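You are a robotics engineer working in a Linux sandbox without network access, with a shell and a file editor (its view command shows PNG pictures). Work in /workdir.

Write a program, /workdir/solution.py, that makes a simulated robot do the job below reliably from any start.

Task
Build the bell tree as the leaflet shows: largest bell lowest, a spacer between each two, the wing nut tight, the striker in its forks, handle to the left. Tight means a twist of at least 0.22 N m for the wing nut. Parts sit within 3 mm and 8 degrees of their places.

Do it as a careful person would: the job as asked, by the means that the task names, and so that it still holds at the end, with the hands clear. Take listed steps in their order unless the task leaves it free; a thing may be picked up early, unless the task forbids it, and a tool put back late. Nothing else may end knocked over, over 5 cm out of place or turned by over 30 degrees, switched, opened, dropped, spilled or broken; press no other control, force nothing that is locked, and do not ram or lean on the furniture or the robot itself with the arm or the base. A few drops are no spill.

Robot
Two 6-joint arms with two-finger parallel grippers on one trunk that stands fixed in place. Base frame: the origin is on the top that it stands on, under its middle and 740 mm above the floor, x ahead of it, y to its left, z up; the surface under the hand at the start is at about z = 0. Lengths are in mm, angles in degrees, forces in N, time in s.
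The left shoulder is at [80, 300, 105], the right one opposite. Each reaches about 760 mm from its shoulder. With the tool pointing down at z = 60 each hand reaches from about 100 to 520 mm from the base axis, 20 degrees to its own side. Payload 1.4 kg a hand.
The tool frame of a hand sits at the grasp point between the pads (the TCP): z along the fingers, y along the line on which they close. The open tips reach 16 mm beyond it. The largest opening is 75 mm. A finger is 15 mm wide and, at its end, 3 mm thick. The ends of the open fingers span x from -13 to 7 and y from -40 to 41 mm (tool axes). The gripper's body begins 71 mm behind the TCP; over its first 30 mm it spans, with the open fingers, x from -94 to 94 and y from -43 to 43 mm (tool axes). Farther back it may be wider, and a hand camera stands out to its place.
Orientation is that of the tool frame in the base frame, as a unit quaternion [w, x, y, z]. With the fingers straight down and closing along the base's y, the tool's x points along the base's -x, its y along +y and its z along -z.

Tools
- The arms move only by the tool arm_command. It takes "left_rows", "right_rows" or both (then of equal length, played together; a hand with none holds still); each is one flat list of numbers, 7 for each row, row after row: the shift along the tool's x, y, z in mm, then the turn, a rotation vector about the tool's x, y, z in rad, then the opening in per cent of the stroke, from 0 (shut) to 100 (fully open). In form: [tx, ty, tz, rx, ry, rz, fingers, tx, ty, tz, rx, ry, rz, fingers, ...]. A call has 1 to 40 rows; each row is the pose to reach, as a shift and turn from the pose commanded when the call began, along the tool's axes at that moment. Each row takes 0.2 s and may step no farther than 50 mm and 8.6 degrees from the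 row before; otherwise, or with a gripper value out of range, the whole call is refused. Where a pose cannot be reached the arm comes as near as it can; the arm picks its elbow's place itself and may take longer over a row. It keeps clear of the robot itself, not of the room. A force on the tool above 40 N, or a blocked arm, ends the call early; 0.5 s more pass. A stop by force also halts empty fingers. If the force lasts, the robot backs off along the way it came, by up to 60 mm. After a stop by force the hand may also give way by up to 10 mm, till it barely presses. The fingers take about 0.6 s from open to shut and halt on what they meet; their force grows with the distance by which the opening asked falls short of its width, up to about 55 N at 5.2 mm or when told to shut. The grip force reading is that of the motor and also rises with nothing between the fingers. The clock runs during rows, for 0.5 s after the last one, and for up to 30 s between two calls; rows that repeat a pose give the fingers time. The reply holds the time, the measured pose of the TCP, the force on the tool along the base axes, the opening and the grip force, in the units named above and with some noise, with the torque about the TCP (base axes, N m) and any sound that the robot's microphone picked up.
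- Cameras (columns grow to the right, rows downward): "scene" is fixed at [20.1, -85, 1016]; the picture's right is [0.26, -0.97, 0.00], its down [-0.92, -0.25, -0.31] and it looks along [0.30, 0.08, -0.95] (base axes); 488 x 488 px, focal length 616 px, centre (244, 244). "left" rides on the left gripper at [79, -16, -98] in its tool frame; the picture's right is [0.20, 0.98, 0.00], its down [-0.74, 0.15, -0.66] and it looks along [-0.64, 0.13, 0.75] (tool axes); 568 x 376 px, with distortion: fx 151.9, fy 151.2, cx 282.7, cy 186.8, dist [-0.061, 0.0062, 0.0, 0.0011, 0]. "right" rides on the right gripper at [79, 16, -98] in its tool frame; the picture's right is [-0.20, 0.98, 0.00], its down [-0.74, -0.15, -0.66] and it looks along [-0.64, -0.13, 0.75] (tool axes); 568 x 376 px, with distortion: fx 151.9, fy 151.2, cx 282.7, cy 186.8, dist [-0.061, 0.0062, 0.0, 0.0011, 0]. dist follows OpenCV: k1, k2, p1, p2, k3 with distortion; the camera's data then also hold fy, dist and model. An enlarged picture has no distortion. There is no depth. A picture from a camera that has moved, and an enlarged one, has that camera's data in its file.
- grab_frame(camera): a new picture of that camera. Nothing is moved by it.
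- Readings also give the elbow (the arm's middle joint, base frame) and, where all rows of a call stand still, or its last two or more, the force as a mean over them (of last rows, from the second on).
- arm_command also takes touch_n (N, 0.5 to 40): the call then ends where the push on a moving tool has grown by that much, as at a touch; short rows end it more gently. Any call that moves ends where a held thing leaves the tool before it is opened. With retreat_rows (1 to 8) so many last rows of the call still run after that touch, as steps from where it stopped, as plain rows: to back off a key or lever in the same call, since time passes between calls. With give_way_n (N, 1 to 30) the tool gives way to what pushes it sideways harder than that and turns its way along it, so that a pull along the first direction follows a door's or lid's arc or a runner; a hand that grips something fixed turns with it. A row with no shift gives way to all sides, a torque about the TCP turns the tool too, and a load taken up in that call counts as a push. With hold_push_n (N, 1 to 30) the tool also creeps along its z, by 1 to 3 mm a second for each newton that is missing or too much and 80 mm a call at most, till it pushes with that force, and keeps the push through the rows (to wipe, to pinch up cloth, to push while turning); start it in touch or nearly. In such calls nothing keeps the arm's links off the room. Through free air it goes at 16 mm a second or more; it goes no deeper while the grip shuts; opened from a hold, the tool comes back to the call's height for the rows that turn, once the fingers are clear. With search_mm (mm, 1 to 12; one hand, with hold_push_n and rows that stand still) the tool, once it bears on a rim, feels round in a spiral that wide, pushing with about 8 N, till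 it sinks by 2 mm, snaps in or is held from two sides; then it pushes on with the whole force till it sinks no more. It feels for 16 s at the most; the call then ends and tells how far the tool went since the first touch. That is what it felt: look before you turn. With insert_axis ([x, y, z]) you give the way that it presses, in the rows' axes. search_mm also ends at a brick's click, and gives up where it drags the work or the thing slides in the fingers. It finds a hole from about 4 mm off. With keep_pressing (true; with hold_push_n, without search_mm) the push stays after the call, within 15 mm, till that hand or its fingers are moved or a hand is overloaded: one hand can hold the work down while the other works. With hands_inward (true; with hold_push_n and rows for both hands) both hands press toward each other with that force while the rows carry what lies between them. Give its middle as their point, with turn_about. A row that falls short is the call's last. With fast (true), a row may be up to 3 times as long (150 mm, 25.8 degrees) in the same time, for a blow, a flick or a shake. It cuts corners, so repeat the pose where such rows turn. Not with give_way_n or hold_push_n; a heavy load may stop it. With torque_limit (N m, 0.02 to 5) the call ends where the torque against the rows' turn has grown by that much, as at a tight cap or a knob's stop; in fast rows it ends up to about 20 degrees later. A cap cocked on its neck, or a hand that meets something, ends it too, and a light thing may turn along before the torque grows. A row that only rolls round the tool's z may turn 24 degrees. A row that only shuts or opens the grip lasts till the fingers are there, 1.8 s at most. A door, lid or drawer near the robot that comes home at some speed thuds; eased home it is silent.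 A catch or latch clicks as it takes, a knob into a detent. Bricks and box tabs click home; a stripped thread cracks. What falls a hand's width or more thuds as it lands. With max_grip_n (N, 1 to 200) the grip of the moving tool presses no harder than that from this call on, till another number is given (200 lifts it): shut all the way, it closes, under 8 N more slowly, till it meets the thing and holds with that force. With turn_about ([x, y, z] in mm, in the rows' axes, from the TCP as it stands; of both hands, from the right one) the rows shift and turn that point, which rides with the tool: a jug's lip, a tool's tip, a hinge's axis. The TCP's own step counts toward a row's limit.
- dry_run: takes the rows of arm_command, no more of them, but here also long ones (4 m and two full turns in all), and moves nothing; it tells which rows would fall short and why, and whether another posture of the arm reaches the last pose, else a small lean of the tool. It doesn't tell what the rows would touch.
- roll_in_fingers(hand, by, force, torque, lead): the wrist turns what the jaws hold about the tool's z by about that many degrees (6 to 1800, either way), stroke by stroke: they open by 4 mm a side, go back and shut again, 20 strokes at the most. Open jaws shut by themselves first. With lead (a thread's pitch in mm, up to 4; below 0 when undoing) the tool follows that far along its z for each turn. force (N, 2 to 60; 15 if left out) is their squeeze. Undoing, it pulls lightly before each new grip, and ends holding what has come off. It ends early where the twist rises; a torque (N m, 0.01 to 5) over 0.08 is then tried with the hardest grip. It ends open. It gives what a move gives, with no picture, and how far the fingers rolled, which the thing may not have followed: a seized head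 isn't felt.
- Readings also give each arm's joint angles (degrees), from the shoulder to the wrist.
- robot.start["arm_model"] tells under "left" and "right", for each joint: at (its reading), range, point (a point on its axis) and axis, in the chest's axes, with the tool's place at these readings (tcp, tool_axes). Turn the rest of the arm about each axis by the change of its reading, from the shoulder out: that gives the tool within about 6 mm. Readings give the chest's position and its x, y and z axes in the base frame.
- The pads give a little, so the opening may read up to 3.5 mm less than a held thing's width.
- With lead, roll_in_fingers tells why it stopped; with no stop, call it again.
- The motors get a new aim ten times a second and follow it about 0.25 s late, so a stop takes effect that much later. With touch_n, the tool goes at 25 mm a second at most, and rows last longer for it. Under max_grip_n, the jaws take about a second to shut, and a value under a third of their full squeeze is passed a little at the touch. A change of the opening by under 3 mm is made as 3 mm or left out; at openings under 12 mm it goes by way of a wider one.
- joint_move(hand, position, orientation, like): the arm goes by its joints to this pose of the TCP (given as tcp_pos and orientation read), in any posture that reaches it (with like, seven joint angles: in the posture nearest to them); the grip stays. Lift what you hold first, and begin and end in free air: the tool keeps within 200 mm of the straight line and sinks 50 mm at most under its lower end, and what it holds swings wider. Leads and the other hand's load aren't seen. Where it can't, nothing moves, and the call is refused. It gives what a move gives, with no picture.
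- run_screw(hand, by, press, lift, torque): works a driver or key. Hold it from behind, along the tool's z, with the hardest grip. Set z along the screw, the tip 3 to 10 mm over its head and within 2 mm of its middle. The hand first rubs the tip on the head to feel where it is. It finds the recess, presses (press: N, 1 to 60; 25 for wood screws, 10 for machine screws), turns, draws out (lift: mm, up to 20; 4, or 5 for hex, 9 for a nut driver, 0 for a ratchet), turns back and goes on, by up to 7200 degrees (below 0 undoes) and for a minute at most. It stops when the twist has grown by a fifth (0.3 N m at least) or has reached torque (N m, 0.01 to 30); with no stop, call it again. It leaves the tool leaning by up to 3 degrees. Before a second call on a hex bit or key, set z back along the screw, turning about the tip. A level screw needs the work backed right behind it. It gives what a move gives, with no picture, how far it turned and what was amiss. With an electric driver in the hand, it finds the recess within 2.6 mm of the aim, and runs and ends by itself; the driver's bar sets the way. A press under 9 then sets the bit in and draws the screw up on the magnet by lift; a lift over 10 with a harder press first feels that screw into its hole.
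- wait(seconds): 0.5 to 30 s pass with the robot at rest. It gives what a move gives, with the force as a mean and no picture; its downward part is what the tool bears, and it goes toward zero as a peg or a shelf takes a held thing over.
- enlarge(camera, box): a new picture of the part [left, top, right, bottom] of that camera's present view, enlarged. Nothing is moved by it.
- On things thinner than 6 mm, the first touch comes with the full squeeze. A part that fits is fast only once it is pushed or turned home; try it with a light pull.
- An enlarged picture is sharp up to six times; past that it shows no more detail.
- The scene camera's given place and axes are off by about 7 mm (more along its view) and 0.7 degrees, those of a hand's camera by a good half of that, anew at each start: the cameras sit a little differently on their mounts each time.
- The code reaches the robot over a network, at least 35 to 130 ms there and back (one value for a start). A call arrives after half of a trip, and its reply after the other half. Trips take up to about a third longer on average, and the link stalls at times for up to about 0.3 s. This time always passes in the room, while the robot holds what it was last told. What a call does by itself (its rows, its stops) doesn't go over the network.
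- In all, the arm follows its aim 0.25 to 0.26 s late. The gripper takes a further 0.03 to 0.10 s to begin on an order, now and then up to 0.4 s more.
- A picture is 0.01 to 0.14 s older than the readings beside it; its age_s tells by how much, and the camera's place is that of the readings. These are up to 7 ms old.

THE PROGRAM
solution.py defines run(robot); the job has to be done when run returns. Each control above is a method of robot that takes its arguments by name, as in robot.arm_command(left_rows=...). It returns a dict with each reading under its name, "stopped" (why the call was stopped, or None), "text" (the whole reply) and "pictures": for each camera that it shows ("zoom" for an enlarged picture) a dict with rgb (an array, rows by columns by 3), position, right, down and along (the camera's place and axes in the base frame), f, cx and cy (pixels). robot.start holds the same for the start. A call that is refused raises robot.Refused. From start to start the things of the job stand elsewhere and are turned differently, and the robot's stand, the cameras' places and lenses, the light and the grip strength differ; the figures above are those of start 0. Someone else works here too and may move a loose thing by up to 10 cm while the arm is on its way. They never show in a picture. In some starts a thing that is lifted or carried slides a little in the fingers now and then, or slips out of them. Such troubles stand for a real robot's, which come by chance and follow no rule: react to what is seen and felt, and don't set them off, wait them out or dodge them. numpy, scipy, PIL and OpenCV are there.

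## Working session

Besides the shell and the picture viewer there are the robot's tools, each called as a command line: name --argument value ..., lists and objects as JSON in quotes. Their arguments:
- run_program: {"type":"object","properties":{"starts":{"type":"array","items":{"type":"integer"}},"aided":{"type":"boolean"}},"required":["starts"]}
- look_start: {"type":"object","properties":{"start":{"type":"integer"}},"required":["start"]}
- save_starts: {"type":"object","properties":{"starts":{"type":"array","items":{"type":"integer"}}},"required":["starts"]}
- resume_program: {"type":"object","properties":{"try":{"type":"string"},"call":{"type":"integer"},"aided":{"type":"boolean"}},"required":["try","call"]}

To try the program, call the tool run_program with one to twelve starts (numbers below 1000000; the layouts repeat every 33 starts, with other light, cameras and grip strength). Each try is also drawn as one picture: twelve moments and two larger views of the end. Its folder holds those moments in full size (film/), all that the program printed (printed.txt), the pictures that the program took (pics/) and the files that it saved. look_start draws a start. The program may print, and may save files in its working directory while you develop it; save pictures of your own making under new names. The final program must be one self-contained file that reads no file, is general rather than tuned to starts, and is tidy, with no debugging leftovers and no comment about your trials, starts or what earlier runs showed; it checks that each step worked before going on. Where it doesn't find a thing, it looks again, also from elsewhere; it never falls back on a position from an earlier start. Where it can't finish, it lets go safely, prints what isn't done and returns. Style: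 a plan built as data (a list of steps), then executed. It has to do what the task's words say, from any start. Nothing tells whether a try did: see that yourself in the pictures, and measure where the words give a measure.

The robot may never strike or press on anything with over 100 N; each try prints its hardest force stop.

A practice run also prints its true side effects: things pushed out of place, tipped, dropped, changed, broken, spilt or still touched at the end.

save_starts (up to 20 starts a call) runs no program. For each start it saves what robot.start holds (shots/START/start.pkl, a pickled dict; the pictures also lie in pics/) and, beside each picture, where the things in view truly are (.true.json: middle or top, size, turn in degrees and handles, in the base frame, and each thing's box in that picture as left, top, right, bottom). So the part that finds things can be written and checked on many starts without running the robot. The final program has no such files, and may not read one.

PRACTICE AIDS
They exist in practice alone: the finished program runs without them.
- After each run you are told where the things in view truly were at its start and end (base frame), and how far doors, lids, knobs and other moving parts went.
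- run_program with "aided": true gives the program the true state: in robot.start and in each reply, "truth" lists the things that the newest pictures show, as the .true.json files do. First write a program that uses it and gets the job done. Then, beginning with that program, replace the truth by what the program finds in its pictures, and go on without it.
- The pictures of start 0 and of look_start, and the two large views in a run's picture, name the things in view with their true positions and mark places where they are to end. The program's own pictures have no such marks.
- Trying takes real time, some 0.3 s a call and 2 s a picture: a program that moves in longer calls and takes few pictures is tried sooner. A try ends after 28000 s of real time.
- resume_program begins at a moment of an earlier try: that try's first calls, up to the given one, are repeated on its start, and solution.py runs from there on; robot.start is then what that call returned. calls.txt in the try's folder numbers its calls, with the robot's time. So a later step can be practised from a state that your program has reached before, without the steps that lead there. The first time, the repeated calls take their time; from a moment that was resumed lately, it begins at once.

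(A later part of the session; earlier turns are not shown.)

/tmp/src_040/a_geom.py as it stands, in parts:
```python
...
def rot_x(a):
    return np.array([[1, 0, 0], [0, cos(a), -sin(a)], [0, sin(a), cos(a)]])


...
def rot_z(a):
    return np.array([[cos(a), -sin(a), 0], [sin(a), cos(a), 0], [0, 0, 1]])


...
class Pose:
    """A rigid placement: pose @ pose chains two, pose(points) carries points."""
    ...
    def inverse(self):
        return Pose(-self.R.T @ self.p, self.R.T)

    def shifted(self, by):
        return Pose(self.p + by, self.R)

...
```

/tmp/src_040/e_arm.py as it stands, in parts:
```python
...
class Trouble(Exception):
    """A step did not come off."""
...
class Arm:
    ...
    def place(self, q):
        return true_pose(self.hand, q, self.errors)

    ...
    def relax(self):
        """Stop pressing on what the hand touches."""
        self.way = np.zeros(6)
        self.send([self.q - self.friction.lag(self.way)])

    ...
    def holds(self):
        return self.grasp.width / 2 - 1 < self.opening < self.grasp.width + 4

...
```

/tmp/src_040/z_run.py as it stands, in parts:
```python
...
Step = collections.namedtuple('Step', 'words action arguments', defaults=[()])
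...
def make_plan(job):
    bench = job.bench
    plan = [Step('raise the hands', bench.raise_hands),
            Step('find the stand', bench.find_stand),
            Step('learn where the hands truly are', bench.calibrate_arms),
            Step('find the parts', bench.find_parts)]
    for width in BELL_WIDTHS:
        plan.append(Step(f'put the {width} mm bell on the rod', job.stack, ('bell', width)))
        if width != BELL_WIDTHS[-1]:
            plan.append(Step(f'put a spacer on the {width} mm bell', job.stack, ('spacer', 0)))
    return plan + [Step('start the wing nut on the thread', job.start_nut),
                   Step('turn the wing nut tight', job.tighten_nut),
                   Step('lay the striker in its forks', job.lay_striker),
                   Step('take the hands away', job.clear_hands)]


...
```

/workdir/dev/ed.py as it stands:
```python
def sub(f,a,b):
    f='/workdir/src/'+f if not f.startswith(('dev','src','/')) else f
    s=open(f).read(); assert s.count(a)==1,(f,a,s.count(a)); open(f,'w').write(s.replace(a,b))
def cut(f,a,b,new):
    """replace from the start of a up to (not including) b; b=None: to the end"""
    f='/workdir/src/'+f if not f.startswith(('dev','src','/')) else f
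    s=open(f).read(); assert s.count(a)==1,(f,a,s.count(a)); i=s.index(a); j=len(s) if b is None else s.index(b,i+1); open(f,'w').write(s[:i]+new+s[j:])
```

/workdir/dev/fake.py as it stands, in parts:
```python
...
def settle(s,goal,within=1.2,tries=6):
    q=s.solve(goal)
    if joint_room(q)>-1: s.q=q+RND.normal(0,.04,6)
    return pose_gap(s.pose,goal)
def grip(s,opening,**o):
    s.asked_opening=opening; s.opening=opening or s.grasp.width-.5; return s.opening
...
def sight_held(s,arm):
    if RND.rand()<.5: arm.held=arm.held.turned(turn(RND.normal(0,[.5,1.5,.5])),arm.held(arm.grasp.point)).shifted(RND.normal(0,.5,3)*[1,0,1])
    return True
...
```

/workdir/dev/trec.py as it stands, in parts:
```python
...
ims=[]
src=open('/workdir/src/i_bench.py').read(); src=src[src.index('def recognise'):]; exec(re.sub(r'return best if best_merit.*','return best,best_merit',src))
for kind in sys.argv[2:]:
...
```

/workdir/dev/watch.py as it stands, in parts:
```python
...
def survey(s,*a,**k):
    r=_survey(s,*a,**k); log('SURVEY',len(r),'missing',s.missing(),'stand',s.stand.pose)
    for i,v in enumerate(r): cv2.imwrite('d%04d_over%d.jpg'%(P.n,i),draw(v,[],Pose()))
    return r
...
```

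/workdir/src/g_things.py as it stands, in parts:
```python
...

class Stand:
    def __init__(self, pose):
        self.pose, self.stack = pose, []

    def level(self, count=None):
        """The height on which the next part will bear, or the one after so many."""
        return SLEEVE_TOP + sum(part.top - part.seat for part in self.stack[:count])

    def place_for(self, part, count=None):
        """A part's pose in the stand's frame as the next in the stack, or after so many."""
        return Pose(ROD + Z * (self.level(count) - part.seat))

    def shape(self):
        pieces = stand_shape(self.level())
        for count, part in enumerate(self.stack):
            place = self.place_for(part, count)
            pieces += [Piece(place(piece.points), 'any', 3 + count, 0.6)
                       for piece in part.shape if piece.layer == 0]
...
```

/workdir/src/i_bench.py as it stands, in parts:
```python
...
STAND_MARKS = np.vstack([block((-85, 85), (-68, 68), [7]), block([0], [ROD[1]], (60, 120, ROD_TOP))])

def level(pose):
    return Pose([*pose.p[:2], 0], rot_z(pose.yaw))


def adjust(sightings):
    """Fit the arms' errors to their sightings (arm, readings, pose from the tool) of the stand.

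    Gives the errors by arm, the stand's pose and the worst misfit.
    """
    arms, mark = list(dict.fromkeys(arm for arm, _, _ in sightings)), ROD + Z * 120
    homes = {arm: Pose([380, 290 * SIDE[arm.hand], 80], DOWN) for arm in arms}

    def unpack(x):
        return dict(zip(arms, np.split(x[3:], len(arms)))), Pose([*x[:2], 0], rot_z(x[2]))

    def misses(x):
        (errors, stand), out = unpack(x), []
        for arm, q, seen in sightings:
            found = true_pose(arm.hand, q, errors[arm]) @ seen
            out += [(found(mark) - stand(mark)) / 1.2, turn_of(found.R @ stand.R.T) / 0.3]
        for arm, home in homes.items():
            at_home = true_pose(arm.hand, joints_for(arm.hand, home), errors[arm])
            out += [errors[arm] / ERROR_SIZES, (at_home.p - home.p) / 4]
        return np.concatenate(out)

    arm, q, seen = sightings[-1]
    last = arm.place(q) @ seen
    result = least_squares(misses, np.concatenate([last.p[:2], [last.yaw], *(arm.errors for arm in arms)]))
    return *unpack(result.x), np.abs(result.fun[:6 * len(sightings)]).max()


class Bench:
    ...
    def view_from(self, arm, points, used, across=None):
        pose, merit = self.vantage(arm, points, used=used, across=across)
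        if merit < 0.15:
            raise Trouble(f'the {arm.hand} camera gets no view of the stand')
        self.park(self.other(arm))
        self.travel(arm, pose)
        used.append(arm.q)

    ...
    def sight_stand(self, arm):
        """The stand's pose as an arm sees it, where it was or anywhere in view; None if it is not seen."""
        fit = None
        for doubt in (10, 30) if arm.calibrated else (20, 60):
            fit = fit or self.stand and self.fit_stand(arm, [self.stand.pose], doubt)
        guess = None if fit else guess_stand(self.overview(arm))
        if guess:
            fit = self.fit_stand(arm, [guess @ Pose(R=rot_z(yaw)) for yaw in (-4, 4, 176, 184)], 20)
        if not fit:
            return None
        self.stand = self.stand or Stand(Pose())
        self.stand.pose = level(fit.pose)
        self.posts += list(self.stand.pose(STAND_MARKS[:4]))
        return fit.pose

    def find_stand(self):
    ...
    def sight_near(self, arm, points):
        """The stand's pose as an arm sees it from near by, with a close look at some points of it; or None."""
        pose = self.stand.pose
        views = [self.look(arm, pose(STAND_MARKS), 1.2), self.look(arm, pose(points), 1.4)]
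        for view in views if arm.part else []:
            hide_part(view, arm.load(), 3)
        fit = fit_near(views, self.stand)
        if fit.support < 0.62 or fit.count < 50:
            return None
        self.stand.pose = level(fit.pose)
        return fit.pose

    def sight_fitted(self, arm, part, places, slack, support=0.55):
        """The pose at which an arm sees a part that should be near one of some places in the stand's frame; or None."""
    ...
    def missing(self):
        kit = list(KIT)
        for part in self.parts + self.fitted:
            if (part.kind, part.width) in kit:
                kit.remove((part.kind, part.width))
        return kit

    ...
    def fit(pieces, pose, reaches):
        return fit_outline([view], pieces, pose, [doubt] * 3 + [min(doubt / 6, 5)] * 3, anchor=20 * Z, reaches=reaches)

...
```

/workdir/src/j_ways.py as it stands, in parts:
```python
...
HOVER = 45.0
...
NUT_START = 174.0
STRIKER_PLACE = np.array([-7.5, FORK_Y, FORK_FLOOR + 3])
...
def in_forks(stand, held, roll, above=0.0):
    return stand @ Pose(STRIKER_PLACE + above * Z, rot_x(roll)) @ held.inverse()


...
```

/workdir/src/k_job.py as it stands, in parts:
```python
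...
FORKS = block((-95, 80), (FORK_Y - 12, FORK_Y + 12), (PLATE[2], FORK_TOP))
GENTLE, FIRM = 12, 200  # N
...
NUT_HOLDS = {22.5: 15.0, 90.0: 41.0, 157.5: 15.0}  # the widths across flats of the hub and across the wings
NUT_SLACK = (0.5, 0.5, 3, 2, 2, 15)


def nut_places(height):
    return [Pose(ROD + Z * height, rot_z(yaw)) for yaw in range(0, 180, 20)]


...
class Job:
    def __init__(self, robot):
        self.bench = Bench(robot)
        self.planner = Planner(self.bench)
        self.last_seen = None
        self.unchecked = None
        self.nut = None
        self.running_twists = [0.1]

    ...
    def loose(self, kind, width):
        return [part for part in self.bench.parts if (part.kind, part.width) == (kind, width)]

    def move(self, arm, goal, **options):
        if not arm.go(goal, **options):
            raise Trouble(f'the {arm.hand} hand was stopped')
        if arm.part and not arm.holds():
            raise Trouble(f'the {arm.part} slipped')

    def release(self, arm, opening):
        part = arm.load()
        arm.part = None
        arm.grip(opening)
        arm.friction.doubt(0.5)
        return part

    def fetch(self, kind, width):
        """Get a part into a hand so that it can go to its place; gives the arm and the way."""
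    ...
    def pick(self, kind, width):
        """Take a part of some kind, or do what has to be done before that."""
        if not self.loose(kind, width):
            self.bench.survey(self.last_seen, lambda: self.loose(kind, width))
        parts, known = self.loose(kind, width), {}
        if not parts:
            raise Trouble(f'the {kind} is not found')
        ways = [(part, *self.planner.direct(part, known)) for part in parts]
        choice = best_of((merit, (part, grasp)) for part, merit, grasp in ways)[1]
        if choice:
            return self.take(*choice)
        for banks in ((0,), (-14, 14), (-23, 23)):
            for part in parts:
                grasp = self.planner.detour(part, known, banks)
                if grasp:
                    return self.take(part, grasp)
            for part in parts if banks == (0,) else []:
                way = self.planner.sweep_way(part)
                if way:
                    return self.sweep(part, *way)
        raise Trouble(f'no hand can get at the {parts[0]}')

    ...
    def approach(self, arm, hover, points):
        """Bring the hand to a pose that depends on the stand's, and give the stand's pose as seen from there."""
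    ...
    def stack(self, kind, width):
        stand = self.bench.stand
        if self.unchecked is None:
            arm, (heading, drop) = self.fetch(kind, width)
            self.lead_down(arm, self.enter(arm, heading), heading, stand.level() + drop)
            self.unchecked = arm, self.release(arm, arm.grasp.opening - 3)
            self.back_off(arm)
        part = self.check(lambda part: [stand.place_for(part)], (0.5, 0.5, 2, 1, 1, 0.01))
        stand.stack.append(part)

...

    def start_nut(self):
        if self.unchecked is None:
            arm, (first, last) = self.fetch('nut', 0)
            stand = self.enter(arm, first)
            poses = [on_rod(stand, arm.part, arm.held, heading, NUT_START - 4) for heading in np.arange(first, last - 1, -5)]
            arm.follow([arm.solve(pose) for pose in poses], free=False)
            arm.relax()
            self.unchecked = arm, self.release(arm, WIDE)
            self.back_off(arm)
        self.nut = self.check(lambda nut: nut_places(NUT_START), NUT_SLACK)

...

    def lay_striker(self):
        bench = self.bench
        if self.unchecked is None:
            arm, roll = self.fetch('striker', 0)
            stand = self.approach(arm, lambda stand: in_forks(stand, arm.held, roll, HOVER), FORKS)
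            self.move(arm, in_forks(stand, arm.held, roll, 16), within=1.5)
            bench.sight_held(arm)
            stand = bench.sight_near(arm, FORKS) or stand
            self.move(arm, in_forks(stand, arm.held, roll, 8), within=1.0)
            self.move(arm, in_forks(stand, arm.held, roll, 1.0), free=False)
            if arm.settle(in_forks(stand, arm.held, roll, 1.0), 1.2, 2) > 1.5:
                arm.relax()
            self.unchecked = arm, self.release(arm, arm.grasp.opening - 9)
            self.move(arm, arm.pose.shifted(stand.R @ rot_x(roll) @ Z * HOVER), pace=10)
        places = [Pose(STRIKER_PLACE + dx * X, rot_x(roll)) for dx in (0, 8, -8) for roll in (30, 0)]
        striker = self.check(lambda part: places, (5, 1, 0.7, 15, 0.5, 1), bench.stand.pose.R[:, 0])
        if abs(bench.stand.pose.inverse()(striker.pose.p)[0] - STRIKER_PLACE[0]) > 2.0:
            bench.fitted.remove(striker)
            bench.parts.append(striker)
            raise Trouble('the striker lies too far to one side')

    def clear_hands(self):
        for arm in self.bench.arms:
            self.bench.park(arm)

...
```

```bash
cd /workdir && cat > /tmp/e1.py <<'E'
import sys; sys.path.insert(0,'dev')
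from ed import *
f='src/k_job.py'
sub(f,"""        self.unchecked = None
        self.nut = None
""","""        self.unchecked = self.doubtful = None
        self.nut = self.striker = self.laid_by = None
""")
sub(f,"""        if not self.loose(kind, width):
            self.bench.survey(self.last_seen, lambda: self.loose(kind, width))
        parts, known = self.loose(kind, width), {}
        if not parts:
            raise Trouble(f'the {kind} is not found')
""","""        def all_found():
            return (kind, width) not in self.bench.missing()

        if not all_found():
            self.bench.survey(self.last_seen, all_found)
        self.unchecked, self.doubtful = None if all_found() else self.doubtful, None
        parts, known = self.loose(kind, width), {}
        if self.unchecked or not parts:
            raise Trouble(f'the {kind} is not found')
""")
cut(f,"        part = self.check(lambda part: [stand.place_for(part)]","    def start_nut(self):",'''        place = stand.place_for(self.unchecked[1])
        stand.stack.append(self.unchecked[1])
        try:
            self.check([place], (0.5, 0.5, 2, 1, 1, 0.01))
        except Exception:
            stand.stack.pop()
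            raise

    def sight_at_stand(self, arm, part, places, slack, across=None):
        """Set a part's pose by a look, if it is at one of some places in the stand's frame; tells whether it is.

        A long part is looked at across its direction.
        """
        bench, used = self.bench, []
        for attempt in range(3):
            if attempt or across is not None:
                bench.view_from(arm, bench.stand.pose(places[0](part.points[::7])), used, across)
            pose = bench.sight_fitted(arm, part, places, slack)
            if pose:
                part.pose = pose
                return True
        return False

    def check(self, places, slack, across=None):
        """Make sure that the part that was last let go at the stand is in place.

        If it is not seen there, it is sought on the table, and if it is not there either, at the stand once more.
        """
        arm, part = self.unchecked
        if not self.sight_at_stand(arm, part, places, slack, across):
            self.unchecked, self.doubtful, self.last_seen = None, self.unchecked, self.bench.stand.pose.p
            raise Trouble(f'the {part} is not in its place')
        self.unchecked = None
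        self.bench.fitted.append(part)
        return part

''')
sub(f,"self.check(lambda nut: nut_places(NUT_START), NUT_SLACK)","self.check(nut_places(NUT_START), NUT_SLACK)")
cut(f,"    def lay_striker(self):","    def clear_hands(self):",'''    def reach_forks(self, arm, roll, along=0.0):
        """Bring the hand to where it holds the striker in its forks, or a little along them; gives the stand's pose."""
        def at(stand, above):
            return in_forks(stand @ Pose(along * X), arm.held, roll, above)

        stand = self.approach(arm, lambda stand: at(stand, HOVER), FORKS)
        self.move(arm, at(stand, 16), within=1.5)
        if arm.part:
            self.bench.sight_held(arm)
        stand = self.bench.sight_near(arm, FORKS) or stand
        self.move(arm, at(stand, 8), within=1.0)
        self.move(arm, at(stand, 1), free=False)
        if arm.settle(at(stand, 1), 1.2, 2) > 1.5:
            arm.relax()
        return stand

    def lay_striker(self):
        if self.unchecked is None:
            arm, roll = self.laid_by = self.fetch('striker', 0)
            stand = self.reach_forks(arm, roll)
            self.unchecked = arm, self.release(arm, arm.grasp.opening - 9)
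            self.move(arm, arm.pose.shifted(stand.R @ rot_x(roll) @ Z * HOVER), pace=10)
        self.striker = self.check(STRIKER_PLACES, STRIKER_SLACK, self.bench.stand.pose.R[:, 0])

    def centre_striker(self):
        """Slide the striker along its forks till it lies as the leaflet shows."""
        bench, (arm, roll) = self.bench, self.laid_by
        for slide in range(5):
            miss = bench.stand.pose.inverse()(self.striker.pose.p)[0] - STRIKER_PLACE[0]
            if abs(miss) < 1.6 + 0.2 * slide:
                return
            miss, arm.asked_opening = np.clip(miss, -7, 7), arm.grasp.opening - 9
            stand = self.reach_forks(arm, roll, miss / 2)
            arm.grip(0, max_grip_n=FIRM)
            if arm.holds():
                self.move(arm, arm.pose.shifted(Z / 2 - miss * stand.R[:, 0]), within=0.6, free=False)
            self.release(arm, arm.grasp.opening - 9) if arm.part else arm.grip(arm.grasp.opening - 9)
            self.move(arm, arm.pose.shifted(stand.R @ rot_x(roll) @ Z * HOVER), pace=10)
            if not self.sight_at_stand(arm, self.striker, STRIKER_PLACES, STRIKER_SLACK, stand.R[:, 0]):
                raise Trouble('the striker is not seen in its forks')
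        raise Trouble('the striker lies too far to one side')

''')
sub(f,"            self.release(arm, arm.grasp.opening - 9) if arm.part else arm.grip(arm.grasp.opening - 9)\n","            arm.grip(arm.grasp.opening - 9)\n")
sub(f,"NUT_SLACK = (0.5, 0.5, 3, 2, 2, 15)\n","""NUT_SLACK, STRIKER_SLACK = (0.5, 0.5, 3, 2, 2, 15), (5, 1, 0.7, 15, 0.5, 1)
STRIKER_PLACES = [Pose(STRIKER_PLACE + along * X, rot_x(roll)) for along in (0, 4, -4, 8, -8) for roll in (30, 0)]
""")
f='src/z_run.py'
sub(f,"""                   Step('take the hands away'""","""                   Step('slide the striker to the middle', job.centre_striker),
                   Step('take the hands away'""")
E
python3 /tmp/e1.py && grep -n "def centre_striker" -A22 src/k_job.py
```

```text
399:    def centre_striker(self):
400-        """Slide the striker along its forks till it lies as the leaflet shows."""
401-        bench, (arm, roll) = self.bench, self.laid_by
402-        for slide in range(5):
403-            miss = bench.stand.pose.inverse()(self.striker.pose.p)[0] - STRIKER_PLACE[0]
404-            if abs(miss) < 1.6 + 0.2 * slide:
405-                return
406-            miss, arm.asked_opening = np.clip(miss, -7, 7), arm.grasp.opening - 9
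407-            stand = self.reach_forks(arm, roll, miss / 2)
408-            arm.grip(0, max_grip_n=FIRM)
409-            if arm.holds():
410-                self.move(arm, arm.pose.shifted(Z / 2 - miss * stand.R[:, 0]), within=0.6, free=False)
411-            arm.grip(arm.grasp.opening - 9)
412-            self.move(arm, arm.pose.shifted(stand.R @ rot_x(roll) @ Z * HOVER), pace=10)
413-            if not self.sight_at_stand(arm, self.striker, STRIKER_PLACES, STRIKER_SLACK, stand.R[:, 0]):
414-                raise Trouble('the striker is not seen in its forks')
415-        raise Trouble('the striker lies too far to one side')
416-
417-    def clear_hands(self):
418-        for arm in self.bench.arms:
419-            self.bench.park(arm)
420-
421-    def let_go(self):
```

```bash
cd /workdir && cat > /tmp/e2.py <<'E'
import sys; sys.path.insert(0,'dev')
from ed import *
f='src/k_job.py'
cut(f,"    def centre_striker(self):","    def clear_hands(self):",'''    def striker_miss(self, arm):
        """How far along its forks the striker is from its place."""
        stand = self.bench.stand
        if not self.sight_at_stand(arm, self.striker, STRIKER_PLACES, STRIKER_SLACK, stand.pose.R[:, 0]):
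            raise Trouble('the striker is not seen in its forks')
        return stand.seen.inverse()(self.striker.pose.p)[0] - STRIKER_PLACE[0]

    def centre_striker(self):
        """Slide the striker along its forks till it lies as the leaflet shows."""
        arm, roll = self.laid_by
        for tolerance in (1.5, 1.7, 2.0, 2.3):
            miss = np.clip((self.striker_miss(arm) + self.striker_miss(arm)) / 2, -7, 7)
            if abs(miss) < tolerance:
                return
            arm.asked_opening = arm.grasp.opening - 9
            stand = self.reach_forks(arm, roll, miss / 2)
            arm.grip(0, max_grip_n=FIRM)
            if arm.holds():
                self.move(arm, arm.pose.shifted(Z / 2 - miss * stand.R[:, 0]), within=0.6, free=False)
            arm.grip(arm.grasp.opening - 9)
            self.move(arm, arm.pose.shifted(stand.R @ rot_x(roll) @ Z * HOVER), pace=10)
        raise Trouble('the striker lies too far to one side')

''')
f='src/g_things.py'
sub(f,"""class Stand:
    def __init__(self, pose):
        self.pose, self.stack = pose, []
""",'''class Stand:
    """The stand. Its pose is level; as it was last seen, it is tilted by the errors of the arm that saw it."""

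    def __init__(self, pose):
        self.pose, self.seen, self.stack = pose, pose, []

    def note(self, seen):
        self.pose, self.seen = Pose([*seen.p[:2], 0], rot_z(seen.yaw)), seen
        return seen
''')
f='src/i_bench.py'
cut(f,"def level(pose):","def adjust(","")
sub(f,"""        self.stand.pose = level(fit.pose)
        self.posts += list(self.stand.pose(STAND_MARKS[:4]))
        return fit.pose
""","""        self.posts += list(fit.pose(STAND_MARKS[:4]))
        return self.stand.note(fit.pose)
""")
sub(f,"""        if fit.support < 0.62 or fit.count < 50:
            return None
        self.stand.pose = level(fit.pose)
        return fit.pose
""","""        return self.stand.note(fit.pose) if fit.support >= 0.62 and fit.count >= 50 else None
""")
E
python3 /tmp/e2.py && grep -n "level(" src/*.py | grep -v "stand.level\|self.level" ; dev/build.sh; grep STEP runs/049_start140/log.txt | tail -3; grep STEP runs/049_start143/log.txt | head -8; dev/res.sh 049_start140 1020
```

```text
src/g_things.py:79:    def level(self, count=None):
2563 lines
1020 1462s STEP lay the striker in its forks
1311 2042s STEP 
1311 2042s STEP 
0 0s STEP raise the hands
8 12s STEP find the stand
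14 15s STEP learn where the hands truly are
39 68s STEP find the parts
60 92s STEP put the 96 mm bell on the rod
338 718s STEP 
338 718s STEP 
/workdir/runs/049_start140/snap1020.pkl
```

resume_program --try "049_start140" --call 1020

```text
start 140: the program ran to its end; ended at 1596 s after 99 calls; force stops 0; side effects: none; picture: runs/050_start140/film.png
truly, at the start (base frame, mm): bell tree stand middle [340.0, -129.0, 89.0], turned -134.0 degrees; cup bell middle [548.0, -174.0, 18.0], turned 142.0 degrees; spacer middle [247.0, 25.0, 5.0], turned -20.0 degrees; cup bell middle [237.0, 194.0, 17.0], turned -50.0 degrees; spacer middle [195.0, -183.0, 5.0], turned -20.0 degrees; cup bell middle [573.0, -347.0, 16.0], turned 126.0 degrees; spacer middle [99.0, -53.0, 5.0], turned -32.0 degrees; cup bell middle [318.0, 81.0, 15.0], turned 96.0 degrees; spacer middle [152.0, -68.0, 5.0], turned 68.0 degrees; cup bell middle [681.0, -256.0, 14.0], turned -35.0 degrees; spacer middle [66.0, 29.0, 5.0], turned -43.0 degrees; cup bell middle [473.0, -253.0, 13.0], turned -65.0 degrees; striker middle [432.0, -364.0, 7.0], turned -60.0 degrees; wing nut middle [155.0, 30.0, 11.0], turned -34.0 degrees; leaflet middle [589.0, 126.0, 133.0], turned -45.0 degrees
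truly, at the end (base frame, mm): bell tree stand middle [340.0, -129.0, 89.0], turned -134.0 degrees; cup bell middle [350.0, -138.0, 43.0], turned 140.0 degrees; spacer middle [350.0, -137.0, 108.0], turned -16.0 degrees; cup bell middle [350.0, -138.0, 65.0], turned -87.0 degrees; cup bell middle [351.0, -138.0, 87.0], turned 142.0 degrees; cup bell middle [351.0, -138.0, 109.0], turned 40.0 degrees; cup bell middle [351.0, -139.0, 131.0], turned -61.0 degrees; cup bell middle [351.0, -138.0, 153.0], turned -74.0 degrees; striker middle [309.0, -87.0, 32.0], turned -134.0 degrees; wing nut middle [350.0, -138.0, 176.0], turned 179.0 degrees; leaflet middle [589.0, 126.0, 133.0], turned -45.0 degrees
The bell tree is built.
```

```bash
cd /workdir && awk '$1>=1063' runs/050_start140/log.txt | cut -c1-170; ls runs/050_start140/*.json 2>/dev/null | head; ls shots/8/ shots/8/pics | head -20
```

```text
1064 1528s sight_near -> <[ 347.5 -126.6    2.2] y-134 t1> 0.79/263 0.78/556 
1064 1528s  seat [ 8.5 64.9 74.2]
1068 1534s move z46 off [ 0.3 -0.1  0.3] 0.3 deg op 4.50 F [ 1.4  0.2 -1.2]
1069 1534s  refit striker moved [ 0.2  0.2 -1.2] turn [ 0.4  0.2 -0.1] 0.86/67
1069 1534s sight_held -> True 0.86/67 
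1071 1534s sight_near -> <[ 345.7 -129.4    2. ] y-135 t0> 0.95/680 0.95/680 
1071 1534s  seat [ 9.1 67.4 49.4]
1077 1541s move z37 off [-0.1 -0.4 -0.3] 0.2 deg op 4.50 F [ 0.6  2.7 -0.5]
1078 1542s move z30 off [-0.1 -0.   1.4] 0.5 deg op 4.50 seat [ -7.4 -65.9  36.5] F [0.1 1.  1.4]
1082 1548s move z69 off [ 1.  -1.   0.2] 0.3 deg op 15.40 F [ 0.7 -1.4 -1.7]
1085 1551s  sight_near -> <[ 347.1 -129.7    1.1] y-135 t0> 0.93/261 0.92/596 
1086 1551s sight_fitted -> <[316.6 -86.8  33.8] y-134 t30> 0.87/149 
1086 1551s STEP slide the striker to the middle
1089 1557s  sight_near -> <[ 344.1 -127.6   -0.3] y-134 t1> 0.87/624 0.87/624 
1090 1557s sight_fitted -> <[313.5 -84.7  33.3] y-134 t16> 0.98/160 
1093 1562s  sight_near -> <[ 345.7 -128.2    0.7] y-134 t0> 0.92/636 0.92/636 
1094 1562s sight_fitted -> <[315.1 -85.1  33.5] y-135 t33> 0.86/139 
1097 1567s sight_near -> <[ 345.2 -129.     1.8] y-134 t0> 0.94/693 0.94/693 
1100 1572s move z45 off [ 0.9 -0.4 -1. ] 0.4 deg op 15.40 F [ 0.1 -0.7 -1. ]
1102 1572s sight_near -> <[ 345.9 -130.1    2.1] y-135 t0> 0.92/654 0.92/654 
1103 1574s move z37 off [ 0.4  0.3 -0.4] 0.5 deg op 15.40 F [-0.5 -0.5  1. ]
1104 1575s move z30 off [-0.1  0.2 -0. ] 0.5 deg op 15.40 F [-0.3 -0.5  2. ]
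1108 1580s move z31 off [-0.  -0.  -0.2] 0.3 deg op 4.50 F [-1.4 -1.9 -0.8]
1110 1583s move z70 off [ 0.  -0.7 -0.2] 0.3 deg op 15.40 F [-0.5 -0.7 -1.3]
1113 1587s  sight_near -> <[ 346.  -129.3    0.1] y-134 t0> 0.92/441 0.92/441 
1114 1587s sight_fitted -> <[314.3 -87.5  33.1] y-134 t30> 0.84/140 
1117 1591s  sight_near -> <[ 346.1 -128.7    1.3] y-134 t0> 0.93/604 0.93/604 
1118 1591s sight_fitted -> <[314.2 -86.9  34.1] y-134 t31> 0.82/139 
1118 1591s STEP take the hands away
1119 1596s END cpu 19
shots/8/:
pics
start.pkl

shots/8/pics:
000_left.json
000_left.png
000_left.true.json
000_right.json
000_right.png
000_right.true.json
000_scene.json
000_scene.png
000_scene.true.json
```

run_program --starts '[143,154,155,156,160,161,162,164,163,152,132,136]'

```text
start 143: the program ran to its end; ended at 1284 s after 1146 calls; force stops 0; side effects: none; picture: runs/051_start143/film.png
truly, at the start (base frame, mm): bell tree stand middle [232.0, 1.0, 89.0], turned -105.0 degrees; cup bell middle [428.0, -136.0, 18.0], turned -4.0 degrees; spacer middle [347.0, 1.0, 5.0], turned -99.0 degrees; cup bell middle [489.0, 310.0, 17.0], turned -56.0 degrees; spacer middle [344.0, 144.0, 5.0], turned -96.0 degrees; cup bell middle [312.0, -303.0, 16.0], turned -92.0 degrees; spacer middle [211.0, 211.0, 5.0], turned -93.0 degrees; cup bell middle [441.0, 132.0, 15.0], turned -5.0 degrees; spacer middle [268.0, 223.0, 5.0], turned -114.0 degrees; cup bell middle [463.0, -265.0, 14.0], turned -70.0 degrees; spacer middle [322.0, 230.0, 5.0], turned -103.0 degrees; cup bell middle [324.0, -155.0, 13.0], turned -109.0 degrees; striker middle [150.0, -216.0, 7.0], turned -80.0 degrees; wing nut middle [282.0, 156.0, 11.0], turned -107.0 degrees; leaflet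 middle [637.0, -44.0, 133.0], turned -85.0 degrees
truly, at the end (base frame, mm): bell tree stand middle [232.0, 1.0, 89.0], turned -105.0 degrees; cup bell middle [245.0, -2.0, 44.0], turned 54.0 degrees; spacer middle [245.0, -3.0, 87.0], turned -72.0 degrees; cup bell middle [245.0, -3.0, 65.0], turned -154.0 degrees; spacer middle [245.0, -3.0, 66.0], turned -79.0 degrees; cup bell middle [245.0, -3.0, 87.0], turned -35.0 degrees; cup bell middle [244.0, -3.0, 109.0], turned -82.0 degrees; spacer middle [245.0, -2.0, 150.0], turned -88.0 degrees; cup bell middle [245.0, -3.0, 131.0], turned -11.0 degrees; spacer middle [244.0, -3.0, 108.0], turned -71.0 degrees; cup bell middle [245.0, -2.0, 153.0], turned -53.0 degrees; striker middle [150.0, -216.0, 7.0], turned -80.0 degrees; wing nut middle [290.0, 45.0, 25.0], turned -71.0 degrees
Stopped: the nut is not in its place. Not done: start the wing nut on the thread; turn the wing nut tight; lay the striker in its forks; slide the striker to the middle; take the hands away.

start 154: the program ran to its end; ended at 1592 s after 1182 calls; force stops 0; side effects: none; picture: runs/051_start154/film.png
truly, at the start (base frame, mm): bell tree stand middle [281.0, -41.0, 89.0], turned -176.0 degrees; cup bell middle [350.0, -190.0, 18.0], turned -90.0 degrees; spacer middle [184.0, 105.0, 5.0], turned -65.0 degrees; cup bell middle [377.0, 331.0, 17.0], turned -153.0 degrees; spacer middle [227.0, 208.0, 5.0], turned -108.0 degrees; cup bell middle [255.0, -290.0, 16.0], turned -90.0 degrees; spacer middle [132.0, 130.0, 5.0], turned -105.0 degrees; cup bell middle [332.0, 115.0, 15.0], turned 160.0 degrees; spacer middle [58.0, 163.0, 5.0], turned -56.0 degrees; cup bell middle [411.0, -308.0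, 14.0], turned -11.0 degrees; spacer middle [179.0, 276.0, 5.0], turned -129.0 degrees; cup bell middle [244.0, -164.0, 13.0], turned -90.0 degrees; striker middle [148.0, -171.0, 7.0], turned -85.0 degrees; wing nut middle [271.0, 283.0, 11.0], turned -74.0 degrees; leaflet middle [560.0, -28.0, 133.0], turned -87.0 degrees
truly, at the end (base frame, mm): bell tree stand middle [281.0, -41.0, 89.0], turned -176.0 degrees; cup bell middle [283.0, -55.0, 43.0], turned -52.0 degrees; cup bell middle [282.0, -54.0, 65.0], turned 126.0 degrees; cup bell middle [283.0, -54.0, 87.0], turned -95.0 degrees; cup bell middle [283.0, -55.0, 109.0], turned 77.0 degrees; cup bell middle [282.0, -54.0, 131.0], turned 21.0 degrees; cup bell middle [283.0, -55.0, 153.0], turned -59.0 degrees; striker middle [286.0, 12.0, 32.0], turned -176.0 degrees; wing nut middle [282.0, -55.0, 176.0], turned -63.0 degrees; leaflet middle [560.0, -28.0, 133.0], turned -87.0 degrees
The bell tree is built.

start 155: the program ran to its end; ended at 1426 s after 1043 calls; force stops 0; side effects: none; picture: runs/051_start155/film.png
truly, at the start (base frame, mm): bell tree stand middle [367.0, 20.0, 89.0], turned -161.0 degrees; cup bell middle [420.0, -176.0, 18.0], turned -71.0 degrees; spacer middle [196.0, 129.0, 5.0], turned -138.0 degrees; cup bell middle [438.0, 290.0, 17.0], turned -111.0 degrees; spacer middle [102.0, 96.0, 5.0], turned 53.0 degrees; cup bell middle [311.0, -308.0, 16.0], turned -94.0 degrees; spacer middle [120.0, 143.0, 5.0], turned 94.0 degrees; cup bell middle [410.0, 177.0, 15.0], turned -82.0 degrees; spacer middle [246.0, 227.0, 5.0], turned -94.0 degrees; cup bell middle [483.0, -328.0, 14.0], turned -110.0 degrees; spacer middle [150.0, 302.0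, 5.0], turned -115.0 degrees; cup bell middle [304.0, -169.0, 13.0], turned -84.0 degrees; striker middle [188.0, -99.0, 7.0], turned -60.0 degrees; wing nut middle [312.0, 150.0, 11.0], turned -96.0 degrees; leaflet middle [627.0, 24.0, 133.0], turned -84.0 degrees
truly, at the end (base frame, mm): bell tree stand middle [367.0, 20.0, 89.0], turned -161.0 degrees; cup bell middle [372.0, 8.0, 43.0], turned -45.0 degrees; cup bell middle [372.0, 8.0, 65.0], turned -155.0 degrees; cup bell middle [372.0, 7.0, 87.0], turned -73.0 degrees; cup bell middle [371.0, 7.0, 109.0], turned -128.0 degrees; cup bell middle [371.0, 8.0, 131.0], turned -101.0 degrees; cup bell middle [371.0, 8.0, 153.0], turned -66.0 degrees; striker middle [357.0, 72.0, 32.0], turned -161.0 degrees; wing nut middle [371.0, 8.0, 176.0], turned -44.0 degrees
The bell tree is built.

start 156: the program ran to its end; ended at 1479 s after 1084 calls; force stops 0; side effects: none; picture: runs/051_start156/film.png
truly, at the start (base frame, mm): bell tree stand middle [256.0, -52.0, 89.0], turned -107.0 degrees; cup bell middle [397.0, -229.0, 18.0], turned -100.0 degrees; spacer middle [297.0, 84.0, 5.0], turned -126.0 degrees; cup bell middle [385.0, 303.0, 17.0], turned -66.0 degrees; spacer middle [230.0, 118.0, 5.0], turned -106.0 degrees; cup bell middle [309.0, -368.0, 16.0], turned -84.0 degrees; spacer middle [123.0, 78.0, 5.0], turned -119.0 degrees; cup bell middle [369.0, 150.0, 15.0], turned -95.0 degrees; spacer middle [256.0, 223.0, 5.0], turned 94.0 degrees; cup bell middle [431.0, -371.0, 14.0], turned -53.0 degrees; spacer middle [284.0, 289.0, 5.0], turned 33.0 degrees; cup bell middle [298.0, -231.0, 13.0], turned -91.0 degrees; striker middle [149.0, -271.0, 7.0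], turned -91.0 degrees; wing nut middle [299.0, 158.0, 11.0], turned -84.0 degrees; leaflet middle [624.0, 54.0, 133.0], turned -96.0 degrees
truly, at the end (base frame, mm): bell tree stand middle [256.0, -52.0, 89.0], turned -107.0 degrees; cup bell middle [269.0, -56.0, 43.0], turned -51.0 degrees; spacer middle [268.0, -56.0, 66.0], turned 144.0 degrees; cup bell middle [269.0, -56.0, 65.0], turned -127.0 degrees; cup bell middle [268.0, -57.0, 87.0], turned 36.0 degrees; cup bell middle [268.0, -57.0, 109.0], turned -171.0 degrees; spacer middle [269.0, -57.0, 149.0], turned -24.0 degrees; cup bell middle [269.0, -56.0, 131.0], turned 51.0 degrees; spacer middle [268.0, -56.0, 108.0], turned -61.0 degrees; cup bell middle [268.0, -56.0, 153.0], turned -151.0 degrees; striker middle [208.0, -30.0, 32.0], turned -107.0 degrees; wing nut middle [269.0, -56.0, 176.0], turned -91.0 degrees
The bell tree is built.

start 160: the program ran to its end; ended at 1707 s after 1182 calls; force stops 0; side effects: none; picture: runs/051_start160/film.png
truly, at the start (base frame, mm): bell tree stand middle [142.0, -32.0, 89.0], turned -97.0 degrees; cup bell middle [413.0, -105.0, 18.0], turned -65.0 degrees; spacer middle [187.0, 147.0, 5.0], turned -60.0 degrees; cup bell middle [424.0, 310.0, 17.0], turned -102.0 degrees; spacer middle [104.0, 131.0, 5.0], turned 179.0 degrees; cup bell middle [308.0, -306.0, 16.0], turned -86.0 degrees; spacer middle [327.0, 290.0, 5.0], turned -102.0 degrees; cup bell middle [324.0, 80.0, 15.0], turned -83.0 degrees; spacer middle [172.0, 266.0, 5.0], turned -65.0 degrees; cup bell middle [527.0, -246.0, 14.0], turned -95.0 degrees; spacer middle [169.0, 352.0, 5.0], turned -56.0 degrees; cup bell middle [302.0, -220.0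, 13.0], turned 89.0 degrees; striker middle [174.0, -254.0, 7.0], turned -89.0 degrees; wing nut middle [283.0, 168.0, 11.0], turned -63.0 degrees; leaflet middle [622.0, 60.0, 133.0], turned -83.0 degrees
truly, at the end (base frame, mm): bell tree stand middle [142.0, -32.0, 89.0], turned -97.0 degrees; cup bell middle [155.0, -34.0, 43.0], turned -124.0 degrees; cup bell middle [156.0, -34.0, 65.0], turned 63.0 degrees; cup bell middle [156.0, -34.0, 87.0], turned -21.0 degrees; spacer middle [155.0, -34.0, 108.0], turned -142.0 degrees; cup bell middle [155.0, -34.0, 109.0], turned -171.0 degrees; cup bell middle [155.0, -34.0, 131.0], turned -71.0 degrees; cup bell middle [155.0, -34.0, 153.0], turned -4.0 degrees; striker middle [91.0, -20.0, 32.0], turned -98.0 degrees; wing nut middle [155.0, -34.0, 176.0], turned -119.0 degrees
The bell tree is built.

start 161: the program ran to its end; ended at 1714 s after 1408 calls; force stops 0; side effects: none; picture: runs/051_start161/film.png
truly, at the start (base frame, mm): bell tree stand middle [407.0, -62.0, 89.0], turned -144.0 degrees; cup bell middle [576.0, -181.0, 18.0], turned -134.0 degrees; spacer middle [244.0, -75.0, 5.0], turned 50.0 degrees; cup bell middle [197.0, 136.0, 17.0], turned -54.0 degrees; spacer middle [197.0, -179.0, 5.0], turned -40.0 degrees; cup bell middle [585.0, -372.0, 16.0], turned -46.0 degrees; spacer middle [104.0, -87.0, 5.0], turned -72.0 degrees; cup bell middle [354.0, 102.0, 15.0], turned 26.0 degrees; spacer middle [77.0, -8.0, 5.0], turned -23.0 degrees; cup bell middle [679.0, -325.0, 14.0], turned -26.0 degrees; spacer middle [41.0, 85.0, 5.0], turned 44.0 degrees; cup bell middle [345.0, -271.0, 13.0], turned 160.0 degrees; striker middle [443.0, -404.0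, 7.0], turned -43.0 degrees; wing nut middle [237.0, 30.0, 11.0], turned -27.0 degrees; leaflet middle [562.0, 149.0, 133.0], turned -49.0 degrees
truly, at the end (base frame, mm): bell tree stand middle [407.0, -62.0, 89.0], turned -144.0 degrees; cup bell middle [415.0, -73.0, 43.0], turned -142.0 degrees; cup bell middle [415.0, -73.0, 65.0], turned -123.0 degrees; cup bell middle [415.0, -73.0, 87.0], turned -35.0 degrees; cup bell middle [415.0, -73.0, 109.0], turned -25.0 degrees; cup bell middle [415.0, -74.0, 131.0], turned -45.0 degrees; cup bell middle [415.0, -73.0, 153.0], turned 175.0 degrees; striker middle [383.0, -14.0, 32.0], turned -143.0 degrees; wing nut middle [415.0, -73.0, 176.0], turned 16.0 degrees; leaflet middle [562.0, 149.0, 133.0], turned -49.0 degrees
The bell tree is built.

start 162: the program ran to its end; ended at 1668 s after 1241 calls; force stops 0; side effects: none; picture: runs/051_start162/film.png
truly, at the start (base frame, mm): bell tree stand middle [212.0, 82.0, 89.0], turned -16.0 degrees; cup bell middle [393.0, 23.0, 18.0], turned -89.0 degrees; spacer middle [281.0, 275.0, 5.0], turned -130.0 degrees; cup bell middle [333.0, 437.0, 17.0], turned -97.0 degrees; spacer middle [216.0, 244.0, 5.0], turned -69.0 degrees; cup bell middle [397.0, -97.0, 16.0], turned -59.0 degrees; spacer middle [158.0, 231.0, 5.0], turned -96.0 degrees; cup bell middle [382.0, 152.0, 15.0], turned -128.0 degrees; spacer middle [283.0, 322.0, 5.0], turned -55.0 degrees; cup bell middle [462.0, -223.0, 14.0], turned -106.0 degrees; spacer middle [113.0, 434.0, 5.0], turned -103.0 degrees; cup bell middle [294.0, -122.0, 13.0], turned -88.0 degrees; striker middle [167.0, -111.0, 7.0], turned -103.0 degrees; wing nut middle [168.0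, 317.0, 11.0], turned -128.0 degrees; leaflet middle [608.0, 75.0, 133.0], turned -92.0 degrees
truly, at the end (base frame, mm): bell tree stand middle [212.0, 82.0, 89.0], turned -16.0 degrees; cup bell middle [216.0, 95.0, 43.0], turned -172.0 degrees; spacer middle [216.0, 96.0, 87.0], turned 120.0 degrees; cup bell middle [215.0, 95.0, 65.0], turned -161.0 degrees; cup bell middle [216.0, 95.0, 87.0], turned -94.0 degrees; cup bell middle [216.0, 95.0, 109.0], turned 117.0 degrees; spacer middle [216.0, 96.0, 66.0], turned 165.0 degrees; cup bell middle [216.0, 96.0, 131.0], turned -57.0 degrees; cup bell middle [215.0, 96.0, 153.0], turned -35.0 degrees; striker middle [189.0, 34.0, 32.0], turned -16.0 degrees; wing nut middle [215.0, 95.0, 176.0], turned 78.0 degrees; leaflet middle [608.0, 75.0, 133.0], turned -92.0 degrees
The bell tree is built.

start 164: the program ran to its end; ended at 1697 s after 1177 calls; force stops 0; side effects: none; picture: runs/051_start164/film.png
truly, at the start (base frame, mm): bell tree stand middle [288.0, -116.0, 89.0], turned -132.0 degrees; cup bell middle [400.0, -290.0, 18.0], turned -90.0 degrees; spacer middle [220.0, 34.0, 5.0], turned -70.0 degrees; cup bell middle [332.0, 260.0, 17.0], turned -56.0 degrees; spacer middle [298.0, 144.0, 5.0], turned -76.0 degrees; cup bell middle [317.0, -424.0, 16.0], turned -91.0 degrees; spacer middle [203.0, 165.0, 5.0], turned -92.0 degrees; cup bell middle [380.0, 122.0, 15.0], turned -100.0 degrees; spacer middle [155.0, 122.0, 5.0], turned -116.0 degrees; cup bell middle [434.0, -449.0, 14.0], turned -83.0 degrees; spacer middle [172.0, 209.0, 5.0], turned -78.0 degrees; cup bell middle [294.0, -322.0, 13.0], turned -100.0 degrees; striker middle [231.0, -373.0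, 7.0], turned -92.0 degrees; wing nut middle [305.0, 52.0, 11.0], turned -88.0 degrees; leaflet middle [592.0, -167.0, 133.0], turned -97.0 degrees
truly, at the end (base frame, mm): bell tree stand middle [288.0, -116.0, 89.0], turned -132.0 degrees; cup bell middle [297.0, -125.0, 43.0], turned -54.0 degrees; cup bell middle [298.0, -124.0, 65.0], turned -113.0 degrees; spacer middle [298.0, -125.0, 129.0], turned -34.0 degrees; cup bell middle [298.0, -125.0, 87.0], turned -67.0 degrees; cup bell middle [298.0, -125.0, 109.0], turned 171.0 degrees; cup bell middle [298.0, -125.0, 131.0], turned -63.0 degrees; cup bell middle [298.0, -125.0, 153.0], turned -82.0 degrees; striker middle [254.0, -74.0, 32.0], turned -131.0 degrees; wing nut middle [298.0, -125.0, 176.0], turned -83.0 degrees; leaflet middle [592.0, -167.0, 133.0], turned -97.0 degrees
The bell tree is built.

start 163: the simulator could not run this start; take another

start 152: the program ran to its end; ended at 1398 s after 966 calls; force stops 0; side effects: none; picture: runs/051_start152/film.png
truly, at the start (base frame, mm): bell tree stand middle [335.0, 109.0, 89.0], turned 85.0 degrees; cup bell middle [399.0, -74.0, 18.0], turned -82.0 degrees; cup bell middle [383.0, 412.0, 17.0], turned -77.0 degrees; spacer middle [288.0, 260.0, 5.0], turned -116.0 degrees; cup bell middle [305.0, -190.0, 16.0], turned -90.0 degrees; spacer middle [291.0, 389.0, 5.0], turned -60.0 degrees; cup bell middle [411.0, 301.0, 15.0], turned -3.0 degrees; spacer middle [143.0, 290.0, 5.0], turned -83.0 degrees; cup bell middle [481.0, -209.0, 14.0], turned 24.0 degrees; spacer middle [108.0, 362.0, 5.0], turned -60.0 degrees; cup bell middle [165.0, -62.0, 13.0], turned -89.0 degrees; striker middle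 [234.0, -128.0, 7.0], turned -90.0 degrees; wing nut middle [315.0, 317.0, 11.0], turned -125.0 degrees; leaflet middle [612.0, 143.0, 133.0], turned -95.0 degrees
truly, at the end (base frame, mm): bell tree stand middle [335.0, 109.0, 89.0], turned 85.0 degrees; cup bell middle [322.0, 111.0, 43.0], turned -22.0 degrees; cup bell middle [322.0, 110.0, 65.0], turned -106.0 degrees; spacer middle [322.0, 110.0, 108.0], turned 177.0 degrees; cup bell middle [321.0, 110.0, 87.0], turned -81.0 degrees; spacer middle [321.0, 110.0, 87.0], turned -132.0 degrees; cup bell middle [322.0, 110.0, 109.0], turned -42.0 degrees; cup bell middle [322.0, 110.0, 131.0], turned 11.0 degrees; cup bell middle [322.0, 110.0, 153.0], turned -140.0 degrees; striker middle [386.0, 98.0, 32.0], turned 85.0 degrees; wing nut middle [322.0, 110.0, 176.0], turned 139.0 degrees; leaflet middle [612.0, 143.0, 133.0], turned -95.0 degrees
The bell tree is built.

start 132: the program ran to its end; ended at 925 s after 1081 calls; force stops 0; side effects: none; picture: runs/051_start132/film.png
truly, at the start (base frame, mm): bell tree stand middle [368.0, 7.0, 89.0], turned -159.0 degrees; cup bell middle [400.0, -170.0, 18.0], turned -91.0 degrees; spacer middle [152.0, 54.0, 5.0], turned -121.0 degrees; cup bell middle [427.0, 324.0, 17.0], turned -125.0 degrees; spacer middle [251.0, 159.0, 5.0], turned -77.0 degrees; cup bell middle [307.0, -288.0, 16.0], turned -7.0 degrees; spacer middle [323.0, 151.0, 5.0], turned 88.0 degrees; cup bell middle [426.0, 174.0, 15.0], turned 132.0 degrees; spacer middle [288.0, 333.0, 5.0], turned -54.0 degrees; cup bell middle [459.0, -291.0, 14.0], turned -70.0 degrees; spacer middle [110.0, 234.0, 5.0], turned -125.0 degrees; cup bell middle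 [299.0, -172.0, 13.0], turned -81.0 degrees; striker middle [160.0, -180.0, 7.0], turned -106.0 degrees; wing nut middle [186.0, 219.0, 9.0], turned 178.0 degrees; leaflet middle [598.0, 23.0, 133.0], turned -89.0 degrees
truly, at the end (base frame, mm): bell tree stand middle [368.0, 7.0, 89.0], turned -159.0 degrees; cup bell middle [373.0, -5.0, 44.0], turned -67.0 degrees; cup bell middle [373.0, -5.0, 65.0], turned 113.0 degrees; cup bell middle [373.0, -5.0, 87.0], turned 16.0 degrees; spacer middle [373.0, -6.0, 87.0], turned 3.0 degrees; cup bell middle [373.0, -6.0, 109.0], turned 164.0 degrees; spacer middle [373.0, -6.0, 129.0], turned 160.0 degrees; cup bell middle [373.0, -6.0, 131.0], turned -47.0 degrees; spacer middle [110.0, 234.0, 5.0], turned -125.0 degrees; cup bell middle [299.0, -172.0, 13.0], turned -81.0 degrees; striker middle [160.0, -180.0, 7.0], turned -106.0 degrees; wing nut middle [186.0, 219.0, 9.0], turned 178.0 degrees
Stopped: the left hand does not get to the spacer. Not done: put a spacer on the 64 mm bell; put the 56 mm bell on the rod; start the wing nut on the thread; turn the wing nut tight; lay the striker in its forks; slide the striker to the middle; take the hands away.

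start 136: the program ran to its end; ended at 1704 s after 1325 calls; force stops 0; side effects: none; picture: runs/051_start136/film.png
truly, at the start (base frame, mm): bell tree stand middle [399.0, -263.0, 89.0], turned 112.0 degrees; cup bell middle [587.0, -199.0, 18.0], turned -25.0 degrees; spacer middle [368.0, -93.0, 5.0], turned -63.0 degrees; cup bell middle [254.0, 90.0, 17.0], turned -27.0 degrees; spacer middle [218.0, -269.0, 5.0], turned -48.0 degrees; cup bell middle [621.0, -402.0, 16.0], turned -40.0 degrees; spacer middle [318.0, -129.0, 5.0], turned -11.0 degrees; cup bell middle [340.0, -1.0, 15.0], turned -49.0 degrees; spacer middle [224.0, -1.0, 5.0], turned -2.0 degrees; cup bell middle [743.0, -298.0, 14.0], turned 30.0 degrees; spacer middle [93.0, -134.0, 5.0], turned -57.0 degrees; cup bell middle [550.0, -343.0, 13.0], turned -33.0 degrees; wing nut middle [213.0, -162.0, 9.0], turned 141.0 degrees; leaflet middle [636.0, 46.0, 133.0], turned -35.0 degrees
truly, at the end (base frame, mm): bell tree stand middle [399.0, -263.0, 89.0], turned 112.0 degrees; cup bell middle [387.0, -268.0, 43.0], turned -29.0 degrees; cup bell middle [387.0, -268.0, 65.0], turned -20.0 degrees; cup bell middle [386.0, -268.0, 87.0], turned -51.0 degrees; cup bell middle [387.0, -267.0, 109.0], turned -47.0 degrees; cup bell middle [387.0, -268.0, 131.0], turned -24.0 degrees; cup bell middle [387.0, -268.0, 153.0], turned -94.0 degrees; striker middle [451.0, -251.0, 32.0], turned 113.0 degrees; wing nut middle [386.0, -268.0, 176.0], turned 145.0 degrees
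The bell tree is built.
```

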